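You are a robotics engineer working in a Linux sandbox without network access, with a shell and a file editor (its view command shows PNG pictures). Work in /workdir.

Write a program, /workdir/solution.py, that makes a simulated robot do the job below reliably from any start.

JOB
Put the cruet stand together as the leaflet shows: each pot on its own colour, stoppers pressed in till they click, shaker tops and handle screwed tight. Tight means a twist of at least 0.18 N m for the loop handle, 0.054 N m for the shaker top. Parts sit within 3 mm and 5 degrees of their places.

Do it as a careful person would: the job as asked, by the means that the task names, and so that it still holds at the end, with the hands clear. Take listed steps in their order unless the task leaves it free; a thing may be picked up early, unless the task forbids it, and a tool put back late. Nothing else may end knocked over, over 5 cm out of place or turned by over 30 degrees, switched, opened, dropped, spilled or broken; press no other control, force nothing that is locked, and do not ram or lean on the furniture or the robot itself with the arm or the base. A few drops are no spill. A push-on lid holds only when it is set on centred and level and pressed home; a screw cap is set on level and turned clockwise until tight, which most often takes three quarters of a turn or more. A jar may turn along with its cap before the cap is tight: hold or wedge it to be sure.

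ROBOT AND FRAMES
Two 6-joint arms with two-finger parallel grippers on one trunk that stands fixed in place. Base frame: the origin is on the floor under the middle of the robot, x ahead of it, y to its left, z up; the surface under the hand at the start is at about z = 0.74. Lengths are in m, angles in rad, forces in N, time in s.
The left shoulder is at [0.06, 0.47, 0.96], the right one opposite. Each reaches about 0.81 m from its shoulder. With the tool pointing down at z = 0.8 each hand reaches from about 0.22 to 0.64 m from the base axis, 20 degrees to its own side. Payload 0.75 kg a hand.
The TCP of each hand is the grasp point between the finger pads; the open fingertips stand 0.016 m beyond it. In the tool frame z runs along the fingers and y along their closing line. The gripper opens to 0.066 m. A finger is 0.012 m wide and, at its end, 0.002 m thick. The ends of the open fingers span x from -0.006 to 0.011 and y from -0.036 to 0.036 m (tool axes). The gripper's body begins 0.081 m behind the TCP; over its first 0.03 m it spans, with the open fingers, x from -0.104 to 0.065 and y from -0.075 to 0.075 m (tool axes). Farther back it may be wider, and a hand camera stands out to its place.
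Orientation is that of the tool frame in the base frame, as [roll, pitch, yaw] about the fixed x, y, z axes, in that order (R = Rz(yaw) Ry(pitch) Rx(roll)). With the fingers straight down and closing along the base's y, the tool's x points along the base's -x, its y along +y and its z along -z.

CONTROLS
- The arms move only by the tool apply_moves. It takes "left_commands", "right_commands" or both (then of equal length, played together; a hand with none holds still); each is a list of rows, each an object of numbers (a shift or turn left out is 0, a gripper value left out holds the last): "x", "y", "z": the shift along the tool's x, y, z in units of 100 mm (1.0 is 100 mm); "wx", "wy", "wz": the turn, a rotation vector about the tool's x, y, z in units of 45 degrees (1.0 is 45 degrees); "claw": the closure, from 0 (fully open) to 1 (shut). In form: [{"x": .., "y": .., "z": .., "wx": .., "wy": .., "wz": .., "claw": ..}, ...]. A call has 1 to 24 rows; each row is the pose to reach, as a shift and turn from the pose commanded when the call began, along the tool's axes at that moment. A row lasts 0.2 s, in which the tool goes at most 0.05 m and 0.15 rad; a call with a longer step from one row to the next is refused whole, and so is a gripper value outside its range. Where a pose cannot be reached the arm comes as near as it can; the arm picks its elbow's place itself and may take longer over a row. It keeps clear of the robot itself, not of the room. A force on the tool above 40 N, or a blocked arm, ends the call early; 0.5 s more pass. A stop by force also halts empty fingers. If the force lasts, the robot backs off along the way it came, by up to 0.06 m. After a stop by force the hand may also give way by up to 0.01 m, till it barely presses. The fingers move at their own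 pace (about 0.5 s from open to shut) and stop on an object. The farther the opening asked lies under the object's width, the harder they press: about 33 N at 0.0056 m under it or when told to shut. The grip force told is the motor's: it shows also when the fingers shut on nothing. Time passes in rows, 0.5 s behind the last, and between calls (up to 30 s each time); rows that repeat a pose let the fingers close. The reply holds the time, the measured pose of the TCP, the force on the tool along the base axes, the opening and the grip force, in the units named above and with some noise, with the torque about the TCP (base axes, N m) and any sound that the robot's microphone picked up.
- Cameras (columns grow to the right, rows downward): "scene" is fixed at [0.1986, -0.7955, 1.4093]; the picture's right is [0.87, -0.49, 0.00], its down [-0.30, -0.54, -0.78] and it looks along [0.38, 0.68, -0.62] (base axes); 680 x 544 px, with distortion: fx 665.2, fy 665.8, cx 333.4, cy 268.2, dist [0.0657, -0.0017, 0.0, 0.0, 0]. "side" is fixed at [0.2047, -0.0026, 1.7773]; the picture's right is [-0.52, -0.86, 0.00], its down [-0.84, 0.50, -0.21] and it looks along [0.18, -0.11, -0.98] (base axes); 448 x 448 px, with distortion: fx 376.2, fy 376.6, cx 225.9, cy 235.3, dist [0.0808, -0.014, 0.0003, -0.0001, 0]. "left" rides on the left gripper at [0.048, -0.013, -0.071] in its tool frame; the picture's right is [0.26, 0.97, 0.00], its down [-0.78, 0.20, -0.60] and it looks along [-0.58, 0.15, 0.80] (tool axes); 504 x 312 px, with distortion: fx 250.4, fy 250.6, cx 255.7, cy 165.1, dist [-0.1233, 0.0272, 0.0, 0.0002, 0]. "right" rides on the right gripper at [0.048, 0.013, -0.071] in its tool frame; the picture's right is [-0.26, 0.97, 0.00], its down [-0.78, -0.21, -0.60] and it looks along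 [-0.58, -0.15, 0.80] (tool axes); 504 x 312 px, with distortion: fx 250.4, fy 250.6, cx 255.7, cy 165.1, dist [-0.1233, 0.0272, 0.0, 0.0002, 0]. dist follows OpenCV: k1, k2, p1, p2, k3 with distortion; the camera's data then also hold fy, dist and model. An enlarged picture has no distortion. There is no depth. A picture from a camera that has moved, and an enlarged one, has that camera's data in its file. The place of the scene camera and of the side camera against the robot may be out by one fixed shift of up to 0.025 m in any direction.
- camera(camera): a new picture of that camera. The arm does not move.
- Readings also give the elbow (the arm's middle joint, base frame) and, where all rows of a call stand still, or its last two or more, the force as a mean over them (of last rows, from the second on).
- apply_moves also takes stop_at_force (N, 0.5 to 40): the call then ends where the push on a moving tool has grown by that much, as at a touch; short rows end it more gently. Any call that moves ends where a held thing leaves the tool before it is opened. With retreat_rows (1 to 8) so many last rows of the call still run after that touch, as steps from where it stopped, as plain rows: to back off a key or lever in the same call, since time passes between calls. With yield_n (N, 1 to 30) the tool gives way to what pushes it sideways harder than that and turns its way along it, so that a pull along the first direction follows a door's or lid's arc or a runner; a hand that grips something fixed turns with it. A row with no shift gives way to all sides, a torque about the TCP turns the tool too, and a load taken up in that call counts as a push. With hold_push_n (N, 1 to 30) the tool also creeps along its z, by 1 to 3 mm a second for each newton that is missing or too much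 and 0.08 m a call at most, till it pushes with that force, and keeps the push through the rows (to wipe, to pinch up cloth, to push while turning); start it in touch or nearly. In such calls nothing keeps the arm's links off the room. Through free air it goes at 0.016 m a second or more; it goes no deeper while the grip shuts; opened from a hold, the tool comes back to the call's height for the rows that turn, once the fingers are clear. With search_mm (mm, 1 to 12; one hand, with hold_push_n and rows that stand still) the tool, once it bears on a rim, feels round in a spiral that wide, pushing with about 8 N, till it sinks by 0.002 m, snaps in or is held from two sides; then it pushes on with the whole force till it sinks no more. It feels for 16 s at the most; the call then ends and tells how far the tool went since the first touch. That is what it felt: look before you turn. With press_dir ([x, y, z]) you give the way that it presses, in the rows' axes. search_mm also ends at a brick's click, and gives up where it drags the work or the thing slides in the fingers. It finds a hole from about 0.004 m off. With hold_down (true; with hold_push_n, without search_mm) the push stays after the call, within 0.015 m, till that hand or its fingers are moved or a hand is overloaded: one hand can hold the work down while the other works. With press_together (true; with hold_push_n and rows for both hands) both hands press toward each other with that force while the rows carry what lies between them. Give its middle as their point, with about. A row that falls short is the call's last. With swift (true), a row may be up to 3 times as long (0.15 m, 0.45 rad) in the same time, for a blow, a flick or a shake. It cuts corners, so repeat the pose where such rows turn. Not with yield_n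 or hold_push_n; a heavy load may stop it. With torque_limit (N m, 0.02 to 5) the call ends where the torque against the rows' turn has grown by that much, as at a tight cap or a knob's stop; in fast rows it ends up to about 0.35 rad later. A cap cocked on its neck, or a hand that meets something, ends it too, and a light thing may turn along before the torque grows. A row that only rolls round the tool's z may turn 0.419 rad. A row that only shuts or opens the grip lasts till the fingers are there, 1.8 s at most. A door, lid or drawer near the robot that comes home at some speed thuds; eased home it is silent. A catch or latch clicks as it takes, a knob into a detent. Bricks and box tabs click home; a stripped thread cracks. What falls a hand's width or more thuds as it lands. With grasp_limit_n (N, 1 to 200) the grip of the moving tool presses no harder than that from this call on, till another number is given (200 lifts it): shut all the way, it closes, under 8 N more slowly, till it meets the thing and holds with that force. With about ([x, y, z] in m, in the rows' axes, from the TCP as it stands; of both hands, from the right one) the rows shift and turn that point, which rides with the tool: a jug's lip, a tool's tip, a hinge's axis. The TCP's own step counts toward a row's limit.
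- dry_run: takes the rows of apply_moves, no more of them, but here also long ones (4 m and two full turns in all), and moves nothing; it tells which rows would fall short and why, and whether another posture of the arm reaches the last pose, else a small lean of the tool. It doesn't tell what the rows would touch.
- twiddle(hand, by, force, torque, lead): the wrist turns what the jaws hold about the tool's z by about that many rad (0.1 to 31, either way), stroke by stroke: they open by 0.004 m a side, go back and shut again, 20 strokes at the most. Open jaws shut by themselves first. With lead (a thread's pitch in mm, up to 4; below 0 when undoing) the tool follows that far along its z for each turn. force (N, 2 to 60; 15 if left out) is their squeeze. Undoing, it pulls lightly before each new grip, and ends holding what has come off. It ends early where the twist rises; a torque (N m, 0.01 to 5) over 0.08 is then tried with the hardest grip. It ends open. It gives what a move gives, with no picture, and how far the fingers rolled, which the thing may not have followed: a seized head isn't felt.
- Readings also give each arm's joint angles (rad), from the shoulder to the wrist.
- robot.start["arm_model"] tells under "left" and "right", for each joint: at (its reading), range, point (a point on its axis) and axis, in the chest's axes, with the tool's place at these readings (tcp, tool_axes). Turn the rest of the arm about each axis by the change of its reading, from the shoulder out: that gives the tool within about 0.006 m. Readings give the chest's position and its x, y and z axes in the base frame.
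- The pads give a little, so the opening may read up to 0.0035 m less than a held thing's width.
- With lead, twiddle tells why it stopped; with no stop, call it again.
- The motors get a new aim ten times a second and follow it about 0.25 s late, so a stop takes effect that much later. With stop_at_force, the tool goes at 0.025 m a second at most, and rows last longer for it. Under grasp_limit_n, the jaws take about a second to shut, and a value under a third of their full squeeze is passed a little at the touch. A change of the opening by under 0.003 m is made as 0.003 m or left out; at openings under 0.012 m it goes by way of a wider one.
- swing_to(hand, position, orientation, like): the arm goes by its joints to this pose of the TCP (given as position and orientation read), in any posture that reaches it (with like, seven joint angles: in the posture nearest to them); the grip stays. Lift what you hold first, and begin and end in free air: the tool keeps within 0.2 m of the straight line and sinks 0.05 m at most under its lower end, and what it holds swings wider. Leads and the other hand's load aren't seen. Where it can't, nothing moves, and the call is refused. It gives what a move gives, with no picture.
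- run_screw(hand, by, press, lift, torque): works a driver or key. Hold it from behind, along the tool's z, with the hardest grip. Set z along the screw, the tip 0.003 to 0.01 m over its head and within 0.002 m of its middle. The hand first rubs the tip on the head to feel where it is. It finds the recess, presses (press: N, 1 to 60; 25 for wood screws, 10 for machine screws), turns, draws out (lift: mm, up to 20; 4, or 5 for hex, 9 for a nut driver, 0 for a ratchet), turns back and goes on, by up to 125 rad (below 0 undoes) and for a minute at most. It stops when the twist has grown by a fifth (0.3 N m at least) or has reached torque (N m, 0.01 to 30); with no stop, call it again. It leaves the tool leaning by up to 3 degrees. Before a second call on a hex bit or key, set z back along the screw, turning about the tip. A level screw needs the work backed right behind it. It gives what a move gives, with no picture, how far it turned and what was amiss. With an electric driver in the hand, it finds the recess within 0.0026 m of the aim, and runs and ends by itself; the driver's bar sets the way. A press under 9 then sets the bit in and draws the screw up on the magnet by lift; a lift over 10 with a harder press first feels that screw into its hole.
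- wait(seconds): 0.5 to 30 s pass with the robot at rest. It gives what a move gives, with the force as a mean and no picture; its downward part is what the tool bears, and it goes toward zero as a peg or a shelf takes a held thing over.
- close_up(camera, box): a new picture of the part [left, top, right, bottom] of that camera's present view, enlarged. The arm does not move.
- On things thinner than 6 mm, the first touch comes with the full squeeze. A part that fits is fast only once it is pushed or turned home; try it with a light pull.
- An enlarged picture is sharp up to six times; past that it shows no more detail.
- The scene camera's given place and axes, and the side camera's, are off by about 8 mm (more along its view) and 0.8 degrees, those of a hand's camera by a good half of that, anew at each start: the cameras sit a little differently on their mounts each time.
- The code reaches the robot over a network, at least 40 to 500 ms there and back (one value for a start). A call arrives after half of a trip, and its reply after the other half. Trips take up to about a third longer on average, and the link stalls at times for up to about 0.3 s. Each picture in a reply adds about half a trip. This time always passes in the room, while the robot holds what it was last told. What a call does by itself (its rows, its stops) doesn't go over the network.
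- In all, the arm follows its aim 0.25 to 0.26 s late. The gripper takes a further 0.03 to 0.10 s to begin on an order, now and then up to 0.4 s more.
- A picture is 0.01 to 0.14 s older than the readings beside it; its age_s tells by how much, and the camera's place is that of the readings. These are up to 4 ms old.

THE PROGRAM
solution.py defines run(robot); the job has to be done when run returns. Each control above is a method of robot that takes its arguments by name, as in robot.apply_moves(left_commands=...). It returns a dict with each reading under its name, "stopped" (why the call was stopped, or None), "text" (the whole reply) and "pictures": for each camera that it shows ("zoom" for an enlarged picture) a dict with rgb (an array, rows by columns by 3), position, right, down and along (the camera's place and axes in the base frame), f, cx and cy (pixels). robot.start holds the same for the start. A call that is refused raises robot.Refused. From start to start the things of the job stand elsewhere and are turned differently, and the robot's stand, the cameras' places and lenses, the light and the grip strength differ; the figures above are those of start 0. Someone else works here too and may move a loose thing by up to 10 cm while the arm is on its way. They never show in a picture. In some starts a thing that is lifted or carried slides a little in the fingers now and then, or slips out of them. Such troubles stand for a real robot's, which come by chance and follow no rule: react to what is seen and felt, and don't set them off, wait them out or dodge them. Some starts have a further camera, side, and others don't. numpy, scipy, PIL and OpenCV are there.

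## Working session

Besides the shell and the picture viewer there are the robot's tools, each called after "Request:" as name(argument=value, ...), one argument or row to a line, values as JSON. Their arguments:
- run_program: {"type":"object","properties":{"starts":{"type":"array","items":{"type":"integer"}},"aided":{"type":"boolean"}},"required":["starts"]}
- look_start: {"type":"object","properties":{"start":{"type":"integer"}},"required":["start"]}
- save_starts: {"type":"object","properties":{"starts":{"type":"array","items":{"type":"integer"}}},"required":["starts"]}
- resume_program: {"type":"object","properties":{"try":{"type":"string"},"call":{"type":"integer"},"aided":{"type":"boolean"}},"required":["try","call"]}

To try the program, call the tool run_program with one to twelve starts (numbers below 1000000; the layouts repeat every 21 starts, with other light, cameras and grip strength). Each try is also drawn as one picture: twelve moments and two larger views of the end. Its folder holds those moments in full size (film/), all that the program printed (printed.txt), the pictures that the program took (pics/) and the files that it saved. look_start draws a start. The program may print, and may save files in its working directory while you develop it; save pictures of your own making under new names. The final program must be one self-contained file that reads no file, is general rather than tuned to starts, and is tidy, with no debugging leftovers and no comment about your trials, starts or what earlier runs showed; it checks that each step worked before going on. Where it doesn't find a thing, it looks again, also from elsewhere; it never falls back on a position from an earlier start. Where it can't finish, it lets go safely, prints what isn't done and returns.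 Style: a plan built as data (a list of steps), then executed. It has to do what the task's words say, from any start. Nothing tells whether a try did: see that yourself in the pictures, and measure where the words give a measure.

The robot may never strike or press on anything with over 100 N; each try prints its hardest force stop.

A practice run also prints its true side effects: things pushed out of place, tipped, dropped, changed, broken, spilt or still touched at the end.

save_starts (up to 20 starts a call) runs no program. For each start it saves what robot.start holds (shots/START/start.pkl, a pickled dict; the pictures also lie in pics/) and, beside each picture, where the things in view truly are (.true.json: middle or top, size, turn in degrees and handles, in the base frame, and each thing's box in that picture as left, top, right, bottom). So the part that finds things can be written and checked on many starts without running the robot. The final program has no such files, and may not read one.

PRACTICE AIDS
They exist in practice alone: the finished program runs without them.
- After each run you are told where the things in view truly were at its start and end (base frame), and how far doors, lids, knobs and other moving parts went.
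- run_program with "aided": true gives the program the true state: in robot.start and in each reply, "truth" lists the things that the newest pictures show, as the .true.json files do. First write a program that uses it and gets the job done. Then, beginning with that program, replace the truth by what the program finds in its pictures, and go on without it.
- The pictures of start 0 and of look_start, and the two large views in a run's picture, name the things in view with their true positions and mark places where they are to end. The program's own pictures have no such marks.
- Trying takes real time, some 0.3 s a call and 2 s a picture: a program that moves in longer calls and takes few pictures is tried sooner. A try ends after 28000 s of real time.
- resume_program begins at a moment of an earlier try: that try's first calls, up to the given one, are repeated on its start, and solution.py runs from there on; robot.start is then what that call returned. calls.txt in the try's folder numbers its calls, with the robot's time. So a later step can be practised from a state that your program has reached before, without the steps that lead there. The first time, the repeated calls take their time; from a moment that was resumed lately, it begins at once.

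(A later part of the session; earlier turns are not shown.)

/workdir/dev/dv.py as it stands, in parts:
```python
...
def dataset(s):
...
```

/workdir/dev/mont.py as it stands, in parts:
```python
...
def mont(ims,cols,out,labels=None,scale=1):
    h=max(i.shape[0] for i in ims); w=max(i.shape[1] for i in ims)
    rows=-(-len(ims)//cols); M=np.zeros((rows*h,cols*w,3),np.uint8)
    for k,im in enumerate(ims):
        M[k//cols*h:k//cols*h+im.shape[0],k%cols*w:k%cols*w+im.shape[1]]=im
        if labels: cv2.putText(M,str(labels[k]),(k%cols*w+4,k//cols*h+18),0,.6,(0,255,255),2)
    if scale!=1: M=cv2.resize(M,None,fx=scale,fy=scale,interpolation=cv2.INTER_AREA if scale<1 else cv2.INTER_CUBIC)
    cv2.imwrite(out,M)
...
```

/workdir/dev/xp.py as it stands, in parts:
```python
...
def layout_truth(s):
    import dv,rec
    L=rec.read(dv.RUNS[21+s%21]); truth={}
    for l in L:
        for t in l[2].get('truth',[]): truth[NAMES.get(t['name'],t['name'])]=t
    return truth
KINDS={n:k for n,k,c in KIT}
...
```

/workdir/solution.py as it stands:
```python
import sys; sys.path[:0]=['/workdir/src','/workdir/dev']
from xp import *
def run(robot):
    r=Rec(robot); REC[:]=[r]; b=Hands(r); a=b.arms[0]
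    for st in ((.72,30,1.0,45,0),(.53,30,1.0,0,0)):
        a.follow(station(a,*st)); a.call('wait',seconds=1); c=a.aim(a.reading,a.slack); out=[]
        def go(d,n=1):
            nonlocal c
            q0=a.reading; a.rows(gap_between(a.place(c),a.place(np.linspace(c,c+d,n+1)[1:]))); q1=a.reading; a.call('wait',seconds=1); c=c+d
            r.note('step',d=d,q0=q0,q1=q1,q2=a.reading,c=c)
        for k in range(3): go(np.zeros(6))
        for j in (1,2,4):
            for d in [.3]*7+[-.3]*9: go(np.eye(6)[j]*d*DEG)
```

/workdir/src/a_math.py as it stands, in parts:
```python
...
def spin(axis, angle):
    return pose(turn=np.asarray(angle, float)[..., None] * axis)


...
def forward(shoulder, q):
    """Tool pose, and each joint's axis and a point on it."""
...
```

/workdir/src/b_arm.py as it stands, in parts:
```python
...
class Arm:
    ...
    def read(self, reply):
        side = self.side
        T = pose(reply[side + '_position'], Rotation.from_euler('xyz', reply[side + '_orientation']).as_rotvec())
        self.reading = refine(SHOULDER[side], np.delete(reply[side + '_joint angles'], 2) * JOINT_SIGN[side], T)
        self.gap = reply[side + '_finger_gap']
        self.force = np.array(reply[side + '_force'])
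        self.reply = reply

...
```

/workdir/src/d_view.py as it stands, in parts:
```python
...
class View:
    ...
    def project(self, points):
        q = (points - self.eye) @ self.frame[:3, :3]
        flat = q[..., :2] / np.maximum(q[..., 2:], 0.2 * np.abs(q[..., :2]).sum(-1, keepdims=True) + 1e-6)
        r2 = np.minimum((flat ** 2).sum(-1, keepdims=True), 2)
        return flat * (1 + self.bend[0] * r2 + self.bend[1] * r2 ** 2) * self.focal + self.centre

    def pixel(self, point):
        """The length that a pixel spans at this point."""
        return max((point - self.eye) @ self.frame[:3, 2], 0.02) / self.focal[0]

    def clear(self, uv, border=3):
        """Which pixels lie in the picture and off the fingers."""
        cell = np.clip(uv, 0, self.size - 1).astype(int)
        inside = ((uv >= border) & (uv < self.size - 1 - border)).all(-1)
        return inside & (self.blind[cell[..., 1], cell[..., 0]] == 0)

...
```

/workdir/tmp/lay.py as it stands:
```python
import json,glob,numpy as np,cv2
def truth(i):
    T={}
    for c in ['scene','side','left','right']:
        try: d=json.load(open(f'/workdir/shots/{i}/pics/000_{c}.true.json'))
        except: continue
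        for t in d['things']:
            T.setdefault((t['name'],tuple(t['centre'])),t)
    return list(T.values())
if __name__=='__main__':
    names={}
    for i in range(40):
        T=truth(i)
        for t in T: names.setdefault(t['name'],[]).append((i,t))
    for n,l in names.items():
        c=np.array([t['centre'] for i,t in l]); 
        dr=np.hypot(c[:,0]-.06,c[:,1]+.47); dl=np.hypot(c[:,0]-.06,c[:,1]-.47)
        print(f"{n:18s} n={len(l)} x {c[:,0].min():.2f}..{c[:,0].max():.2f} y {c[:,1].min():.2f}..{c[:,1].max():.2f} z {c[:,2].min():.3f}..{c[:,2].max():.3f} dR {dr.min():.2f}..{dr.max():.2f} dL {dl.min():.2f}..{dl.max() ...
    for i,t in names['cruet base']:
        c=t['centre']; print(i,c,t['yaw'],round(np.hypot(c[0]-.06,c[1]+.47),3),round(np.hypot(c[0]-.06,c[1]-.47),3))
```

```bash
cd /workdir && cat > dev/st2.py <<'E'
from dv import *
S=[l[1] for l in rec.read(sys.argv[1]) if l[0]=='note' and l[1]['tag']=='step']; n=len(S)//2
P=lambda q:forward(SHOULDER['left'],q)[0]
for h in (0,1):
    print('pose',h)
    for s in S[h*n:(h+1)*n][:36]:
        c=s['c']; T=P(s['q2']); C=P(c); az=s['q2'][0]; R=spin(EZ,-az)[:3,:3]
        print(s['d'][[1,2,4]]/DEG,'cmd',R@(C-P(c-s['d']))[:3,3]*1e3,'moved',R@(T-P(s['q0']))[:3,3]*1e3,'off',R@(T-C)[:3,3]*1e3,'q-c',((s['q2']-c)/DEG)[[1,2,4]])
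E
OMP_NUM_THREADS=1 python3 dev/st2.py 017_start63
```

```text
pose 0
[0. 0. 0.] cmd [0. 0. 0.] moved [-0.08 -0.13  0.98] off [ -0.14  -3.17 -15.89] q-c [0.58 0.94 0.39]
[0. 0. 0.] cmd [0. 0. 0.] moved [0.02 0.13 0.98] off [ -0.12  -3.04 -14.9 ] q-c [0.53 0.92 0.34]
[0. 0. 0.] cmd [0. 0. 0.] moved [-0.07  0.19  0.92] off [ -0.2   -2.85 -13.98] q-c [0.45 0.93 0.31]
[0.3 0.  0. ] cmd [ 0.62  0.   -3.79] moved [ 0.06 -0.02  0.61] off [-0.76 -2.87 -9.58] q-c [0.11 0.95 0.23]
[0.3 0.  0. ] cmd [ 0.6   0.   -3.79] moved [0.3  0.28 0.56] off [-1.06 -2.6  -5.23] q-c [0.1  0.29 0.56]
[0.3 0.  0. ] cmd [ 0.58  0.   -3.8 ] moved [-0.01  0.07  0.21] off [-1.66 -2.53 -1.22] q-c [-0.77  1.51 -0.36]
[0.3 0.  0. ] cmd [ 0.56  0.   -3.8 ] moved [ 0.17  0.01 -0.52] off [-2.06 -2.52  2.06] q-c [-0.84  1.12 -0.11]
[0.3 0.  0. ] cmd [ 0.54  0.   -3.8 ] moved [ 0.37  0.15 -3.46] off [-2.23 -2.37  2.41] q-c [-0.62  0.56  0.38]
[0.3 0.  0. ] cmd [ 0.52  0.   -3.8 ] moved [ 0.48 -0.02 -4.05] off [-2.27 -2.39  2.17] q-c [-0.58  0.48  0.47]
[0.3 0.  0. ] cmd [ 0.5   0.   -3.81] moved [ 0.33  0.1  -3.6 ] off [-2.44 -2.3   2.38] q-c [-1.1   1.55 -0.27]
[-0.3 -0.  -0. ] cmd [-0.5  -0.    3.81] moved [ 0.27 -0.01  0.74] off [-1.67 -2.3  -0.69] q-c [-0.22  0.24  0.56]
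[-0.3 -0.  -0. ] cmd [-0.52 -0.    3.8 ] moved [ 0.02 -0.   -0.2 ] off [-1.13 -2.3  -4.7 ] q-c [0.04 0.36 0.48]
[-0.3 -0.  -0. ] cmd [-0.54 -0.    3.8 ] moved [ 0.11 -0.27 -0.7 ] off [-0.48 -2.57 -9.21] q-c [0.27 0.63 0.27]
[-0.3 -0.  -0. ] cmd [-0.56 -0.    3.8 ] moved [-0.13 -0.03  0.81] off [ -0.05  -2.6  -12.19] q-c [ 1.23 -0.95  1.43]
[-0.3 -0.  -0. ] cmd [-0.58 -0.    3.8 ] moved [-0.54  0.17  0.49] off [ -0.01  -2.42 -15.5 ] q-c [0.85 0.35 0.69]
[-0.3 -0.  -0. ] cmd [-0.6  -0.    3.79] moved [-0.07  0.02  6.66] off [  0.53  -2.39 -12.64] q-c [ 1.11 -0.53  0.97]
[-0.3 -0.  -0. ] cmd [-0.62 -0.    3.79] moved [-0.36  0.13  0.93] off [  0.79  -2.26 -15.5 ] q-c [ 1.15 -0.16  0.79]
[-0.3 -0.  -0. ] cmd [-0.64 -0.    3.79] moved [0.13 0.   3.75] off [  1.57  -2.26 -15.54] q-c [ 1.63 -1.06  1.16]
[-0.3 -0.  -0. ] cmd [-0.66 -0.    3.78] moved [ 0.1  -0.33  1.03] off [  2.33  -2.59 -18.29] q-c [ 2.85 -3.15  2.5 ]
[0.  0.3 0. ] cmd [-0.11 -0.   -2.38] moved [-1.62  0.27 -0.35] off [  0.82  -2.32 -16.26] q-c [ 1.14 -0.04  0.79]
[0.  0.3 0. ] cmd [-0.13 -0.   -2.38] moved [-0.5  -0.01  0.49] off [  0.45  -2.33 -13.4 ] q-c [ 0.43  1.03 -0.07]
[0.  0.3 0. ] cmd [-0.14 -0.   -2.38] moved [-0.33  0.04  0.13] off [  0.26  -2.29 -10.89] q-c [ 0.03  1.52 -0.54]
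[0.  0.3 0. ] cmd [-0.15 -0.   -2.38] moved [-0.52 -0.02 -0.43] off [-0.1  -2.31 -8.94] q-c [ 0.19  0.84 -0.01]
[0.  0.3 0. ] cmd [-0.16 -0.   -2.38] moved [-0.82  0.07 -2.39] off [-0.77 -2.24 -8.95] q-c [-0.14  1.43 -0.22]
[0.  0.3 0. ] cmd [-0.18 -0.   -2.38] moved [0.05 0.   0.02] off [-0.54 -2.24 -6.55] q-c [-0.05  0.95 -0.09]
[0.  0.3 0. ] cmd [-0.19 -0.   -2.38] moved [-0.63 -0.01 -1.25] off [-0.98 -2.25 -5.43] q-c [0.19 0.17 0.61]
[-0.  -0.3 -0. ] cmd [0.19 0.   2.38] moved [ 0.12 -0.    1.62] off [-1.05 -2.25 -6.19] q-c [0.02 0.62 0.34]
[-0.  -0.3 -0. ] cmd [0.18 0.   2.38] moved [ 0.62 -0.03  2.42] off [-0.61 -2.28 -6.14] q-c [0.17 0.37 0.37]
[-0.  -0.3 -0. ] cmd [0.16 0.   2.38] moved [ 0.17 -0.05  0.32] off [-0.6  -2.33 -8.2 ] q-c [0.17 0.67 0.28]
[-0.  -0.3 -0. ] cmd [0.15 0.   2.38] moved [ 0.18 -0.04  0.65] off [-0.56 -2.37 -9.93] q-c [0.34 0.53 0.5 ]
[-0.  -0.3 -0. ] cmd [0.14 0.   2.38] moved [0.3  0.35 3.11] off [-0.41 -2.02 -9.2 ] q-c [0.39 0.34 0.54]
[-0.  -0.3 -0. ] cmd [0.13 0.   2.38] moved [0.55 0.07 0.62] off [  0.02  -1.95 -10.97] q-c [ 1.04 -0.74  1.29]
[-0.  -0.3 -0. ] cmd [0.11 0.   2.38] moved [ 0.47 -0.56  0.66] off [  0.38  -2.51 -12.69] q-c [0.84 0.   0.73]
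[-0.  -0.3 -0. ] cmd [0.1  0.   2.38] moved [-0.23  0.22  0.66] off [  0.04  -2.29 -14.41] q-c [0.4  1.12 0.18]
[-0.  -0.3 -0. ] cmd [0.09 0.   2.38] moved [0.96 0.32 4.8 ] off [  0.92  -1.98 -11.99] q-c [ 1.36 -1.13  1.3 ]
[0.  0.  0.3] cmd [-0.56 -0.   -0.88] moved [-0.42 -0.32  0.29] off [  1.06  -2.3  -10.82] q-c [ 1.18 -0.87  0.97]
pose 1
[0. 0. 0.] cmd [0. 0. 0.] moved [-0.25 -0.23  0.38] off [  1.87   2.73 -19.32] q-c [ 1.99  0.2  -0.1 ]
[0. 0. 0.] cmd [0. 0. 0.] moved [-0.22 -0.03  0.5 ] off [  1.65   2.7  -18.82] q-c [ 1.95  0.17 -0.03]
[0. 0. 0.] cmd [0. 0. 0.] moved [-0.19 -0.1   0.4 ] off [  1.46   2.6  -18.42] q-c [ 1.89  0.19 -0.01]
[0.3 0.  0. ] cmd [ 0.35 -0.   -2.76] moved [-1.28 -0.3   0.63] off [ -0.17   2.3  -15.04] q-c [1.62 0.02 0.5 ]
[0.3 0.  0. ] cmd [ 0.33 -0.   -2.76] moved [ 1.27 -0.19 -0.11] off [  0.76   2.11 -12.39] q-c [1.26 0.15 0.02]
[0.3 0.  0. ] cmd [ 0.32 -0.   -2.76] moved [-0.37 -0.55  0.09] off [ 0.07  1.56 -9.54] q-c [0.97 0.12 0.15]
[0.3 0.  0. ] cmd [ 0.3  -0.   -2.76] moved [ 0.24  0.59 -0.97] off [ 0.01  2.15 -7.75] q-c [0.79 0.08 0.15]
[0.3 0.  0. ] cmd [ 0.29 -0.   -2.76] moved [-0.43  0.11 -5.02] off [ -0.71   2.26 -10.01] q-c [1.03 0.1  0.38]
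[0.3 0.  0. ] cmd [ 0.27 -0.   -2.77] moved [ 0.24 -0.57 -2.  ] off [-0.74  1.69 -9.24] q-c [0.99 0.02 0.43]
[0.3 0.  0. ] cmd [ 0.26 -0.   -2.77] moved [ 1.25  0.04 -0.5 ] off [ 0.25  1.73 -6.97] q-c [ 0.69  0.12 -0.01]
[-0.3 -0.  -0. ] cmd [-0.26  0.    2.77] moved [-0.35 -0.2  -0.1 ] off [ 0.16  1.54 -9.84] q-c [1.   0.11 0.1 ]
[-0.3 -0.  -0. ] cmd [-0.27  0.    2.77] moved [-0.3  -0.06 -0.11] off [  0.13   1.47 -12.71] q-c [1.33 0.08 0.22]
[-0.3 -0.  -0. ] cmd [-0.29  0.    2.76] moved [ 0.22 -0.08  0.09] off [  0.64   1.39 -15.39] q-c [1.62 0.09 0.14]
[-0.3 -0.  -0. ] cmd [-0.3   0.    2.76] moved [-0.97 -0.11  0.22] off [ -0.02   1.28 -17.93] q-c [ 1.95 -0.01  0.5 ]
[-0.3 -0.  -0. ] cmd [-0.32  0.    2.76] moved [0.33 0.11 0.65] off [  0.62   1.39 -20.04] q-c [ 2.21 -0.07  0.45]
[-0.3 -0.  -0. ] cmd [-0.33  0.    2.76] moved [0.92 0.16 2.82] off [  1.87   1.55 -19.98] q-c [ 2.17 -0.01  0.07]
[-0.3 -0.  -0. ] cmd [-0.35  0.    2.76] moved [-1.03 -0.03  0.43] off [  1.18   1.52 -22.31] q-c [ 2.43 -0.02  0.37]
[-0.3 -0.  -0. ] cmd [-0.36  0.    2.76] moved [ 0.53 -0.58  4.66] off [  2.08   0.94 -20.4 ] q-c [ 2.22 -0.01  0.08]
[-0.3 -0.  -0. ] cmd [-0.38  0.    2.75] moved [-0.58 -0.18  1.46] off [  1.88   0.76 -21.69] q-c [2.35 0.01 0.19]
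[0.  0.3 0. ] cmd [-0.74  0.   -1.6 ] moved [-1.2  -0.08  0.67] off [  1.41   0.68 -19.42] q-c [2.08 0.06 0.19]
[0.  0.3 0. ] cmd [-0.74  0.   -1.6 ] moved [-0.14  0.03  0.3 ] off [  2.02   0.72 -17.53] q-c [ 2.04 -0.23  0.21]
[0.  0.3 0. ] cmd [-0.75  0.   -1.59] moved [-1.93  0.05 -0.94] off [  0.83   0.76 -16.88] q-c [ 1.98 -0.25  0.54]
[0.  0.3 0. ] cmd [-0.76  0.   -1.59] moved [ 0.25 -0.2  -1.89] off [  1.85   0.56 -17.18] q-c [ 1.9  -0.04  0.06]
[0.  0.3 0. ] cmd [-0.77  0.   -1.58] moved [-0.83  0.32 -0.01] off [  1.78   0.88 -15.6 ] q-c [ 1.8  -0.16  0.13]
[0.  0.3 0. ] cmd [-0.78  0.   -1.58] moved [-0.74 -0.21 -2.2 ] off [  1.81   0.67 -16.22] q-c [ 1.74  0.06 -0.09]
[0.  0.3 0. ] cmd [-0.79  0.   -1.58] moved [-0.5   0.05 -1.08] off [  2.1    0.71 -15.72] q-c [ 1.74 -0.02 -0.12]
[-0.  -0.3 -0. ] cmd [ 0.79 -0.    1.58] moved [-0.85 -0.05  1.81] off [  0.47   0.66 -15.49] q-c [ 1.81 -0.2   0.53]
[-0.  -0.3 -0. ] cmd [ 0.78 -0.    1.58] moved [ 1.86 -0.18  0.21] off [  1.55   0.49 -16.86] q-c [ 1.72  0.22 -0.13]
[-0.  -0.3 -0. ] cmd [ 0.77 -0.    1.58] moved [-0.84  0.2   1.77] off [ -0.06   0.68 -16.67] q-c [1.77 0.09 0.46]
[-0.  -0.3 -0. ] cmd [ 0.76 -0.    1.59] moved [1.38 0.01 2.4 ] off [  0.56   0.7  -15.86] q-c [ 1.76 -0.05  0.41]
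[-0.  -0.3 -0. ] cmd [ 0.75 -0.    1.59] moved [ 1.54 -0.25  1.01] off [  1.34   0.45 -16.44] q-c [1.72 0.14 0.04]
[-0.  -0.3 -0. ] cmd [ 0.74 -0.    1.6 ] moved [-0.35  0.32  1.84] off [  0.25   0.77 -16.2 ] q-c [1.75 0.02 0.47]
[-0.  -0.3 -0. ] cmd [ 0.74 -0.    1.6 ] moved [0.95 0.03 0.47] off [  0.46   0.79 -17.33] q-c [1.71 0.3  0.21]
[-0.  -0.3 -0. ] cmd [ 0.73 -0.    1.6 ] moved [ 0.4  -0.14  1.53] off [  0.13   0.65 -17.41] q-c [1.7  0.33 0.28]
[-0.  -0.3 -0. ] cmd [ 0.72 -0.    1.61] moved [0.57 0.04 1.25] off [ -0.01   0.7  -17.76] q-c [1.71 0.37 0.32]
[0.  0.  0.3] cmd [-1.04  0.   -0.07] moved [-0.49  0.05  0.51] off [  0.54   0.75 -17.19] q-c [1.71 0.27 0.24]
```

```bash
cd /workdir && cat runs/016_start60/solution.py; cat runs/016_start63/log.txt | cut -c1-220
```

```text
import sys; sys.path[:0]=['/workdir/src','/workdir/dev']
from xp import *
def move(b,thing):
    for k in range(3):
        try:
            held=[a for a in b.arms if a.load]
            arm=held[0] if held else b.fetch(thing,thing.seat)
            b.let_go(arm,b.insert(arm)); log('SEAT',thing.name,(thing.pose-thing.seat)[:3,3]*1e3,lean(thing.pose)/DEG); retruth(b,thing.name); return
        except Trouble as e:
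            log('TROUBLE',e)
            if isinstance(e,Lost):
                t=retruth(b,thing.name)
                if t: thing.pose=tpose(t) if t['tilt']<20 else lying(t,thing.kind)
    raise Trouble('gave up')
def run(robot):
    b=truth_bench(robot); r=b.robot; T=b.things; B=b.base; seats(b)
    for n in ('oil stopper','vinegar stopper','sauce stopper','handle'): T[n].pose=lying(b.truth[n],T[n].kind)
    b.drag(np.array({0:(.46,-.135),18:(.43,-.09)}[START%21])); save(b,'dragged')
    move(b,T['collar']); move(b,T['gallery']); b.align(T['gallery']); save(b,'gallery')
    for n in ('vinegar cruet','oil cruet','sauce cruet'): move(b,T[n])
    save(b,'cruets')
    n='vinegar stopper' if START%21==0 else 'oil stopper'
    move(b,T[n]); b.click(T[n])
    for n in ('salt shaker','pepper shaker'): move(b,T[n])
    save(b,'shakers')
    for n in ('crock','liner','lid'): move(b,T[n])
    save(b,'lid')
[51 133] cal misfit [0.3  4.56 0.86 2.32 0.78 4.79 2.53 1.44 2.49 0.59 1.55 2.26] err [-0.19 -0.24 -0.02]
[56 144] measure base sup 0.71 share 0.73 [ 0.81 -0.84  0.13] [0.   0.04 0.06]
[59 148] take base right miss [-0.06  0.88 -0.48] gap 7.6 at [ 1.03 -0.45  8.3 ] tilt 45 q [  38.45   61.23   54.55  -42.07   29.06 -121.83]
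[60 153]   drag [-9.42 12.92  5.11] [ 7.   2.7 -6.9] None 7.8
[61 155]   drag [-2.97  8.54  5.36] [ 0.  -8.1 -0.5] None 7.7
[62 156]   drag [-1.08  1.43  5.59] [-0.4 -8.5 -0.8] None 7.7
[67 161]   found [(0.61, 36), (0.6, -24), (0.6, -28)]
[67 161] measure base sup 0.58 share 0.73 [ 1.01 -0.05 -0.08] [ 0.03 -0.03 -0.89]
[67 161] STATE dragged
[67 161] plan collar direct 0.4 pick 0.0 put 0.2
[71 170] measure collar sup 0.56 share 1.00 [-0.45 -0.94 -0.18] [-0.23 -0.16  0.02]
[74 174] take collar right miss [-0.49  0.76  0.55] gap 18.2 at [1.57 0.81 7.72] tilt 15 q [ 19.69  28.64 112.74  -1.23  53.79  -1.51]
[78 181] measure base sup 0.65 share 0.60 [-0.59 -0.81 -1.04] [ 0.19 -0.05 -1.1 ]
[80 183] measure collar sup 0.84 share 0.62 [0.22 0.54 0.73] [ 0.08 -0.16  0.  ]
[86 190] probe [0. 0. 0.] miss [ 0.47 -0.13  0.51] at [ 1.49  1.23 -5.77] [0.3 2.8 1.3]
[87 192]   half [ 1.44  1.58 14.01] [-1.4  1.4  1.1]
[89 195]   down [1.25 1.46 1.69] [1.3 1.8 4.5]
[94 200] measure collar sup 0.83 share 0.89 [-0.63  0.97  0.78] [-2.02  0.22  0.44]
[94 200] SEAT collar [-0.63  0.97  0.78] 1.7962434622173824
[95 200] truth collar [[0.469, -0.137, 0.767], 157.0, 0]
[95 200] plan gallery direct 6.0 pick 0.3 put 0.1
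[100 213] measure gallery sup 0.60 share 0.88 [ 2.    3.39 -0.01] [ 0.06  0.08 -0.28]
[104 218] take gallery left miss [-0.56 -0.78  0.85] gap 20.6 at [-0.22  0.43 11.55] tilt 45 q [-24.46  58.46  63.48 -56.    49.72  96.9 ]
[108 224] measure base sup 0.78 share 0.11 [-0.27  1.15 -0.62] [-0.22  0.03 -0.05]
[110 226] measure gallery sup 0.64 share 0.59 [ 0.98 -0.54 -0.3 ] [0.77 0.29 0.18]
[117 234] probe [0. 0. 0.] miss [ 0.47 -1.75  4.45] at [ 1.14 -0.32 -1.83] [-7.5 10.7  4.7]
[125 244] probe [2.2 0.  0. ] miss [-0.6   1.43 -2.61] at [ 2.83 -1.11 -1.24] [-5.2  7.1  3.4]
[132 252] probe [-2.2  0.   0. ] miss [0.53 0.22 1.15] at [ 0.26 -1.32 -2.21] [-6.  11.3  1.7]
[140 261] probe [1.1  1.91 0.  ] miss [ 0.91  1.51 -0.81] at [ 0.35  0.72 -7.57] [ 0.1 -0.9 -0.1]
[141 262]   half [ 0.08 -0.14 13.47] [-4.5  7.6 -1. ]
[143 265]   down [ 1.   -0.7   8.11] [ 6.4 -8.3  0. ]
[145 267] TROUBLE the gallery does not go down
[146 269] TROUBLE the left arm was stopped on its way: stopped in row 3 (left hand): the force on the tool passed its limit at 40 N (the readings are from after the stop); the commanded pose is now the measured one
[149 272] measure base sup 0.30 share 0.32 [-0.61  3.98 -1.03] [-0.07 -0.05  0.42]
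[151 273] measure gallery sup 0.43 share 0.60 [-0.5  -0.55 -1.07] [0.24 0.14 0.61]
[158 282] probe [0. 0. 0.] miss [ 0.23  0.92 -1.01] at [-0.05 -0.8  -3.74] [ 2.1 -1.3 -0.8]
[166 291] probe [2.2 0.  0. ] miss [ 0.8  -1.34  4.01] at [ 0.28 -2.34 -6.64] [-1.5  3.4 -0.8]
[167 292]   half [ 0.04 -1.75 13.71] [-0.5  1.7  0. ]
[169 295]   down [ 0.1  -2.06  0.29] [ 1.3 -0.9  3.1]
[174 300] measure gallery sup 0.20 share 0.87 [5.   1.47 0.3 ] [-0.06 -0.36 -0.42]
[174 300] TROUBLE the gallery is not where it was expected
[175 300] truth gallery [[0.472, -0.145, 0.788], 126.0, 23]
```

```bash
cd /workdir && cat dev/lay.py dev/mont.py; cat > dev/v2.py <<'E'
from dv import *
import json,glob
ims=[];lab=[]
for s in range(21):
    im=cv2.imread(f'shots/{s}/pics/000_scene.png') if os.path.exists(f'shots/{s}/pics/000_scene.png') else None
    print(s,glob.glob(f'shots/{s}/pics/*')[:1] if im is None else '',end=' ')
import xp
for s in range(21):
    tr=xp.layout_truth(s)
    print(s,*['%s(%.2f,%.2f,%.3f,t%d)'%(n[:3],*tr[n]['centre'],tr[n]['tilt']) for n in ('base','handle','oil stopper','vinegar stopper','sauce stopper') if n in tr],[ (n,t['tilt'],t['centre'][2]) for n,t in tr.items() if n in xp.KINDS and xp.KINDS[n] not in('handle','stopper') and t['tilt']>3])
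E
OMP_NUM_THREADS=1 python3 dev/v2.py
```

```text
from dv import *; import xp,c_shape
ims=[]
for s in map(int,sys.argv[1:]):
    im=np.full((330,560,3),255,np.uint8); px=lambda p:(int((.56-p[1])*500),int((.85-p[0])*500))
    for h,S in SHOULDER.items(): cv2.circle(im,px(S),int(.55*500),(200,200,200),1)
    for n,t in xp.layout_truth(s).items():
        if n not in xp.KINDS: continue
        c=t['centre']; col={'oil':(0,150,0),'vin':(30,70,130),'sau':(0,0,255),'cro':(0,200,230),'lid':(0,200,230),'lin':(255,0,0)}.get(n[:3],(60,60,60))
        if n=='handle':
            d=np.array([np.cos((t['yaw']-90)*DEG),np.sin((t['yaw']-90)*DEG),0]); cv2.line(im,px(c-d*.07),px(c+d*.03),col,3); cv2.circle(im,px(c+d*.046),12,col,2)
        else: cv2.circle(im,px(c),int(t['size'][1]*250),col,-1 if 'stop' in n else 2)
        if n=='base': cv2.line(im,px(c),px(c+.08*np.array([np.cos((t['yaw']+90)*DEG),np.sin((t['yaw']+90)*DEG),0])),(30,70,130),2)
    cv2.putText(im,str(s),(5,20),0,.7,(0,0,0),2); cv2.rectangle(im,(0,0),(559,329),0); ims.append(im)
mont(ims,4,'tmp/m.png',scale=.75)
import cv2,numpy as np,sys,glob
def mont(ims,cols,out,labels=None,scale=1):
    h=max(i.shape[0] for i in ims); w=max(i.shape[1] for i in ims)
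    rows=-(-len(ims)//cols); M=np.zeros((rows*h,cols*w,3),np.uint8)
    for k,im in enumerate(ims):
        M[k//cols*h:k//cols*h+im.shape[0],k%cols*w:k%cols*w+im.shape[1]]=im
        if labels: cv2.putText(M,str(labels[k]),(k%cols*w+4,k//cols*h+18),0,.6,(0,255,255),2)
    if scale!=1: M=cv2.resize(M,None,fx=scale,fy=scale,interpolation=cv2.INTER_AREA if scale<1 else cv2.INTER_CUBIC)
    cv2.imwrite(out,M)
if __name__=='__main__':
    cols=int(sys.argv[1]); fs=sys.argv[2:]
    mont([cv2.imread(f) for f in fs],cols,'/workdir/tmp/m.png',[f.split('/')[-1][:-4] for f in fs])
0  1  2  3  4  5  6  7  8  9  10  11  12  13  14  15  16  17  18  19  20  0 bas(0.63,-0.09,0.777,t0) han(0.31,-0.06,0.747,t92) oil(0.36,0.24,0.750,t92) vin(0.29,0.03,0.750,t92) sau(0.31,0.18,0.750,t92) []
1 bas(0.55,-0.02,0.777,t0) han(0.36,0.11,0.750,t91) oil(0.44,0.23,0.750,t92) vin(0.31,0.09,0.750,t92) sau(0.54,0.26,0.750,t92) []
2 bas(0.50,-0.09,0.777,t0) han(0.32,0.27,0.748,t93) oil(0.30,0.01,0.750,t92) vin(0.43,0.10,0.750,t92) sau(0.40,0.03,0.756,t132) []
3 bas(0.49,0.07,0.777,t0) han(0.40,0.35,0.748,t93) oil(0.33,0.34,0.750,t92) vin(0.39,0.29,0.750,t92) sau(0.44,-0.11,0.750,t92) []
4 bas(0.54,-0.02,0.777,t0) han(0.32,0.21,0.753,t98) oil(0.53,0.29,0.750,t92) vin(0.48,-0.16,0.750,t92) sau(0.31,-0.13,0.750,t92) []
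5 bas(0.49,0.03,0.777,t0) han(0.35,0.04,0.748,t93) oil(0.45,0.31,0.750,t92) vin(0.43,0.25,0.750,t92) sau(0.31,-0.20,0.750,t92) []
6 bas(0.54,0.08,0.777,t0) han(0.44,0.31,0.756,t95) oil(0.33,0.19,0.750,t92) vin(0.41,0.03,0.750,t92) sau(0.32,0.07,0.750,t92) []
7 bas(0.54,-0.02,0.777,t0) han(0.44,0.17,0.753,t97) oil(0.36,-0.02,0.750,t92) vin(0.32,0.00,0.750,t92) sau(0.50,0.27,0.750,t92) []
8 bas(0.59,0.00,0.777,t0) han(0.30,0.11,0.747,t92) oil(0.40,0.32,0.750,t92) vin(0.43,0.32,0.750,t92) sau(0.38,0.06,0.753,t105) []
9 bas(0.62,0.10,0.777,t0) han(0.39,0.16,0.755,t100) oil(0.47,0.02,0.750,t92) vin(0.38,0.08,0.750,t92) sau(0.39,0.42,0.750,t92) []
10 bas(0.48,-0.09,0.777,t0) han(0.33,0.29,0.748,t93) oil(0.48,0.23,0.750,t92) vin(0.29,0.17,0.750,t92) sau(0.37,-0.22,0.750,t92) []
11 bas(0.56,0.28,0.777,t0) han(0.35,0.39,0.753,t89) oil(0.33,0.17,0.750,t92) vin(0.49,0.47,0.750,t92) sau(0.40,0.10,0.750,t92) []
12 bas(0.50,-0.06,0.777,t0) han(0.45,0.09,0.748,t93) oil(0.34,0.29,0.750,t92) vin(0.28,0.02,0.750,t92) sau(0.41,-0.22,0.750,t92) []
13 bas(0.50,0.06,0.777,t0) han(0.49,0.28,0.748,t93) oil(0.31,0.32,0.750,t92) vin(0.35,-0.07,0.750,t92) sau(0.42,0.19,0.750,t92) []
14 bas(0.54,-0.04,0.777,t0) han(0.35,0.10,0.753,t98) oil(0.30,0.18,0.750,t92) vin(0.41,0.01,0.750,t92) sau(0.40,-0.09,0.750,t92) []
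15 bas(0.47,-0.05,0.777,t0) han(0.33,0.03,0.756,t87) oil(0.40,0.23,0.750,t92) vin(0.27,-0.08,0.750,t92) sau(0.28,-0.14,0.750,t92) []
16 bas(0.60,0.12,0.777,t0) han(0.30,0.35,0.748,t93) oil(0.45,0.13,0.750,t92) vin(0.47,0.31,0.750,t92) sau(0.40,0.33,0.750,t92) []
17 bas(0.58,-0.02,0.777,t0) han(0.34,0.18,0.752,t90) oil(0.43,0.30,0.750,t92) vin(0.39,0.03,0.750,t92) sau(0.39,-0.15,0.750,t92) []
18 bas(0.46,-0.06,0.777,t0) han(0.40,0.24,0.753,t98) oil(0.40,0.12,0.750,t92) vin(0.34,0.31,0.750,t92) sau(0.26,0.27,0.750,t92) []
19 bas(0.55,0.06,0.777,t0) han(0.41,-0.03,0.748,t93) oil(0.34,0.18,0.760,t92) vin(0.34,0.02,0.750,t92) sau(0.44,-0.13,0.750,t92) []
20 bas(0.49,0.03,0.777,t0) han(0.41,0.19,0.751,t91) oil(0.36,0.11,0.750,t92) vin(0.28,-0.05,0.750,t92) sau(0.29,0.23,0.750,t92) []
```

```bash
cd /workdir && cat > dev/v3.py <<'E'
from dv import *
import xp
ims=[];lab=[]
for s in (2,4,6,8,9,11,15,18,19):
    tr=xp.layout_truth(s); n={2:'sauce stopper',8:'sauce stopper',19:'oil stopper'}.get(s,'handle'); c=np.array(tr[n]['centre'])
    rig,out,_=dataset(21+s); best=None
    for views in out['survey']:
        for v in views[1:]:
            u=v.project(c[None])[0]; m=min(u.min(),(v.size-u).min())
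            if v.clear(u[None])[0] and m>40:
                sc=min(m,110)/110/v.pixel(c)
                if best is None or sc>best[0]: best=(sc,v,u)
    sc,v,u=best; h=.13/v.pixel(c)
    g=np.dstack(np.meshgrid(np.linspace(-h,h,440),np.linspace(-h*.75,h*.75,330)))+u
    ims.append(cv2.remap(v.rgb[:,:,::-1].copy(),g.astype(np.float32),None,cv2.INTER_CUBIC)); lab.append('%d %s'%(s,n))
mont(ims,3,'tmp/m.png',lab)
E
OMP_NUM_THREADS=1 python3 dev/v3.py
```

```text
(no output)
```

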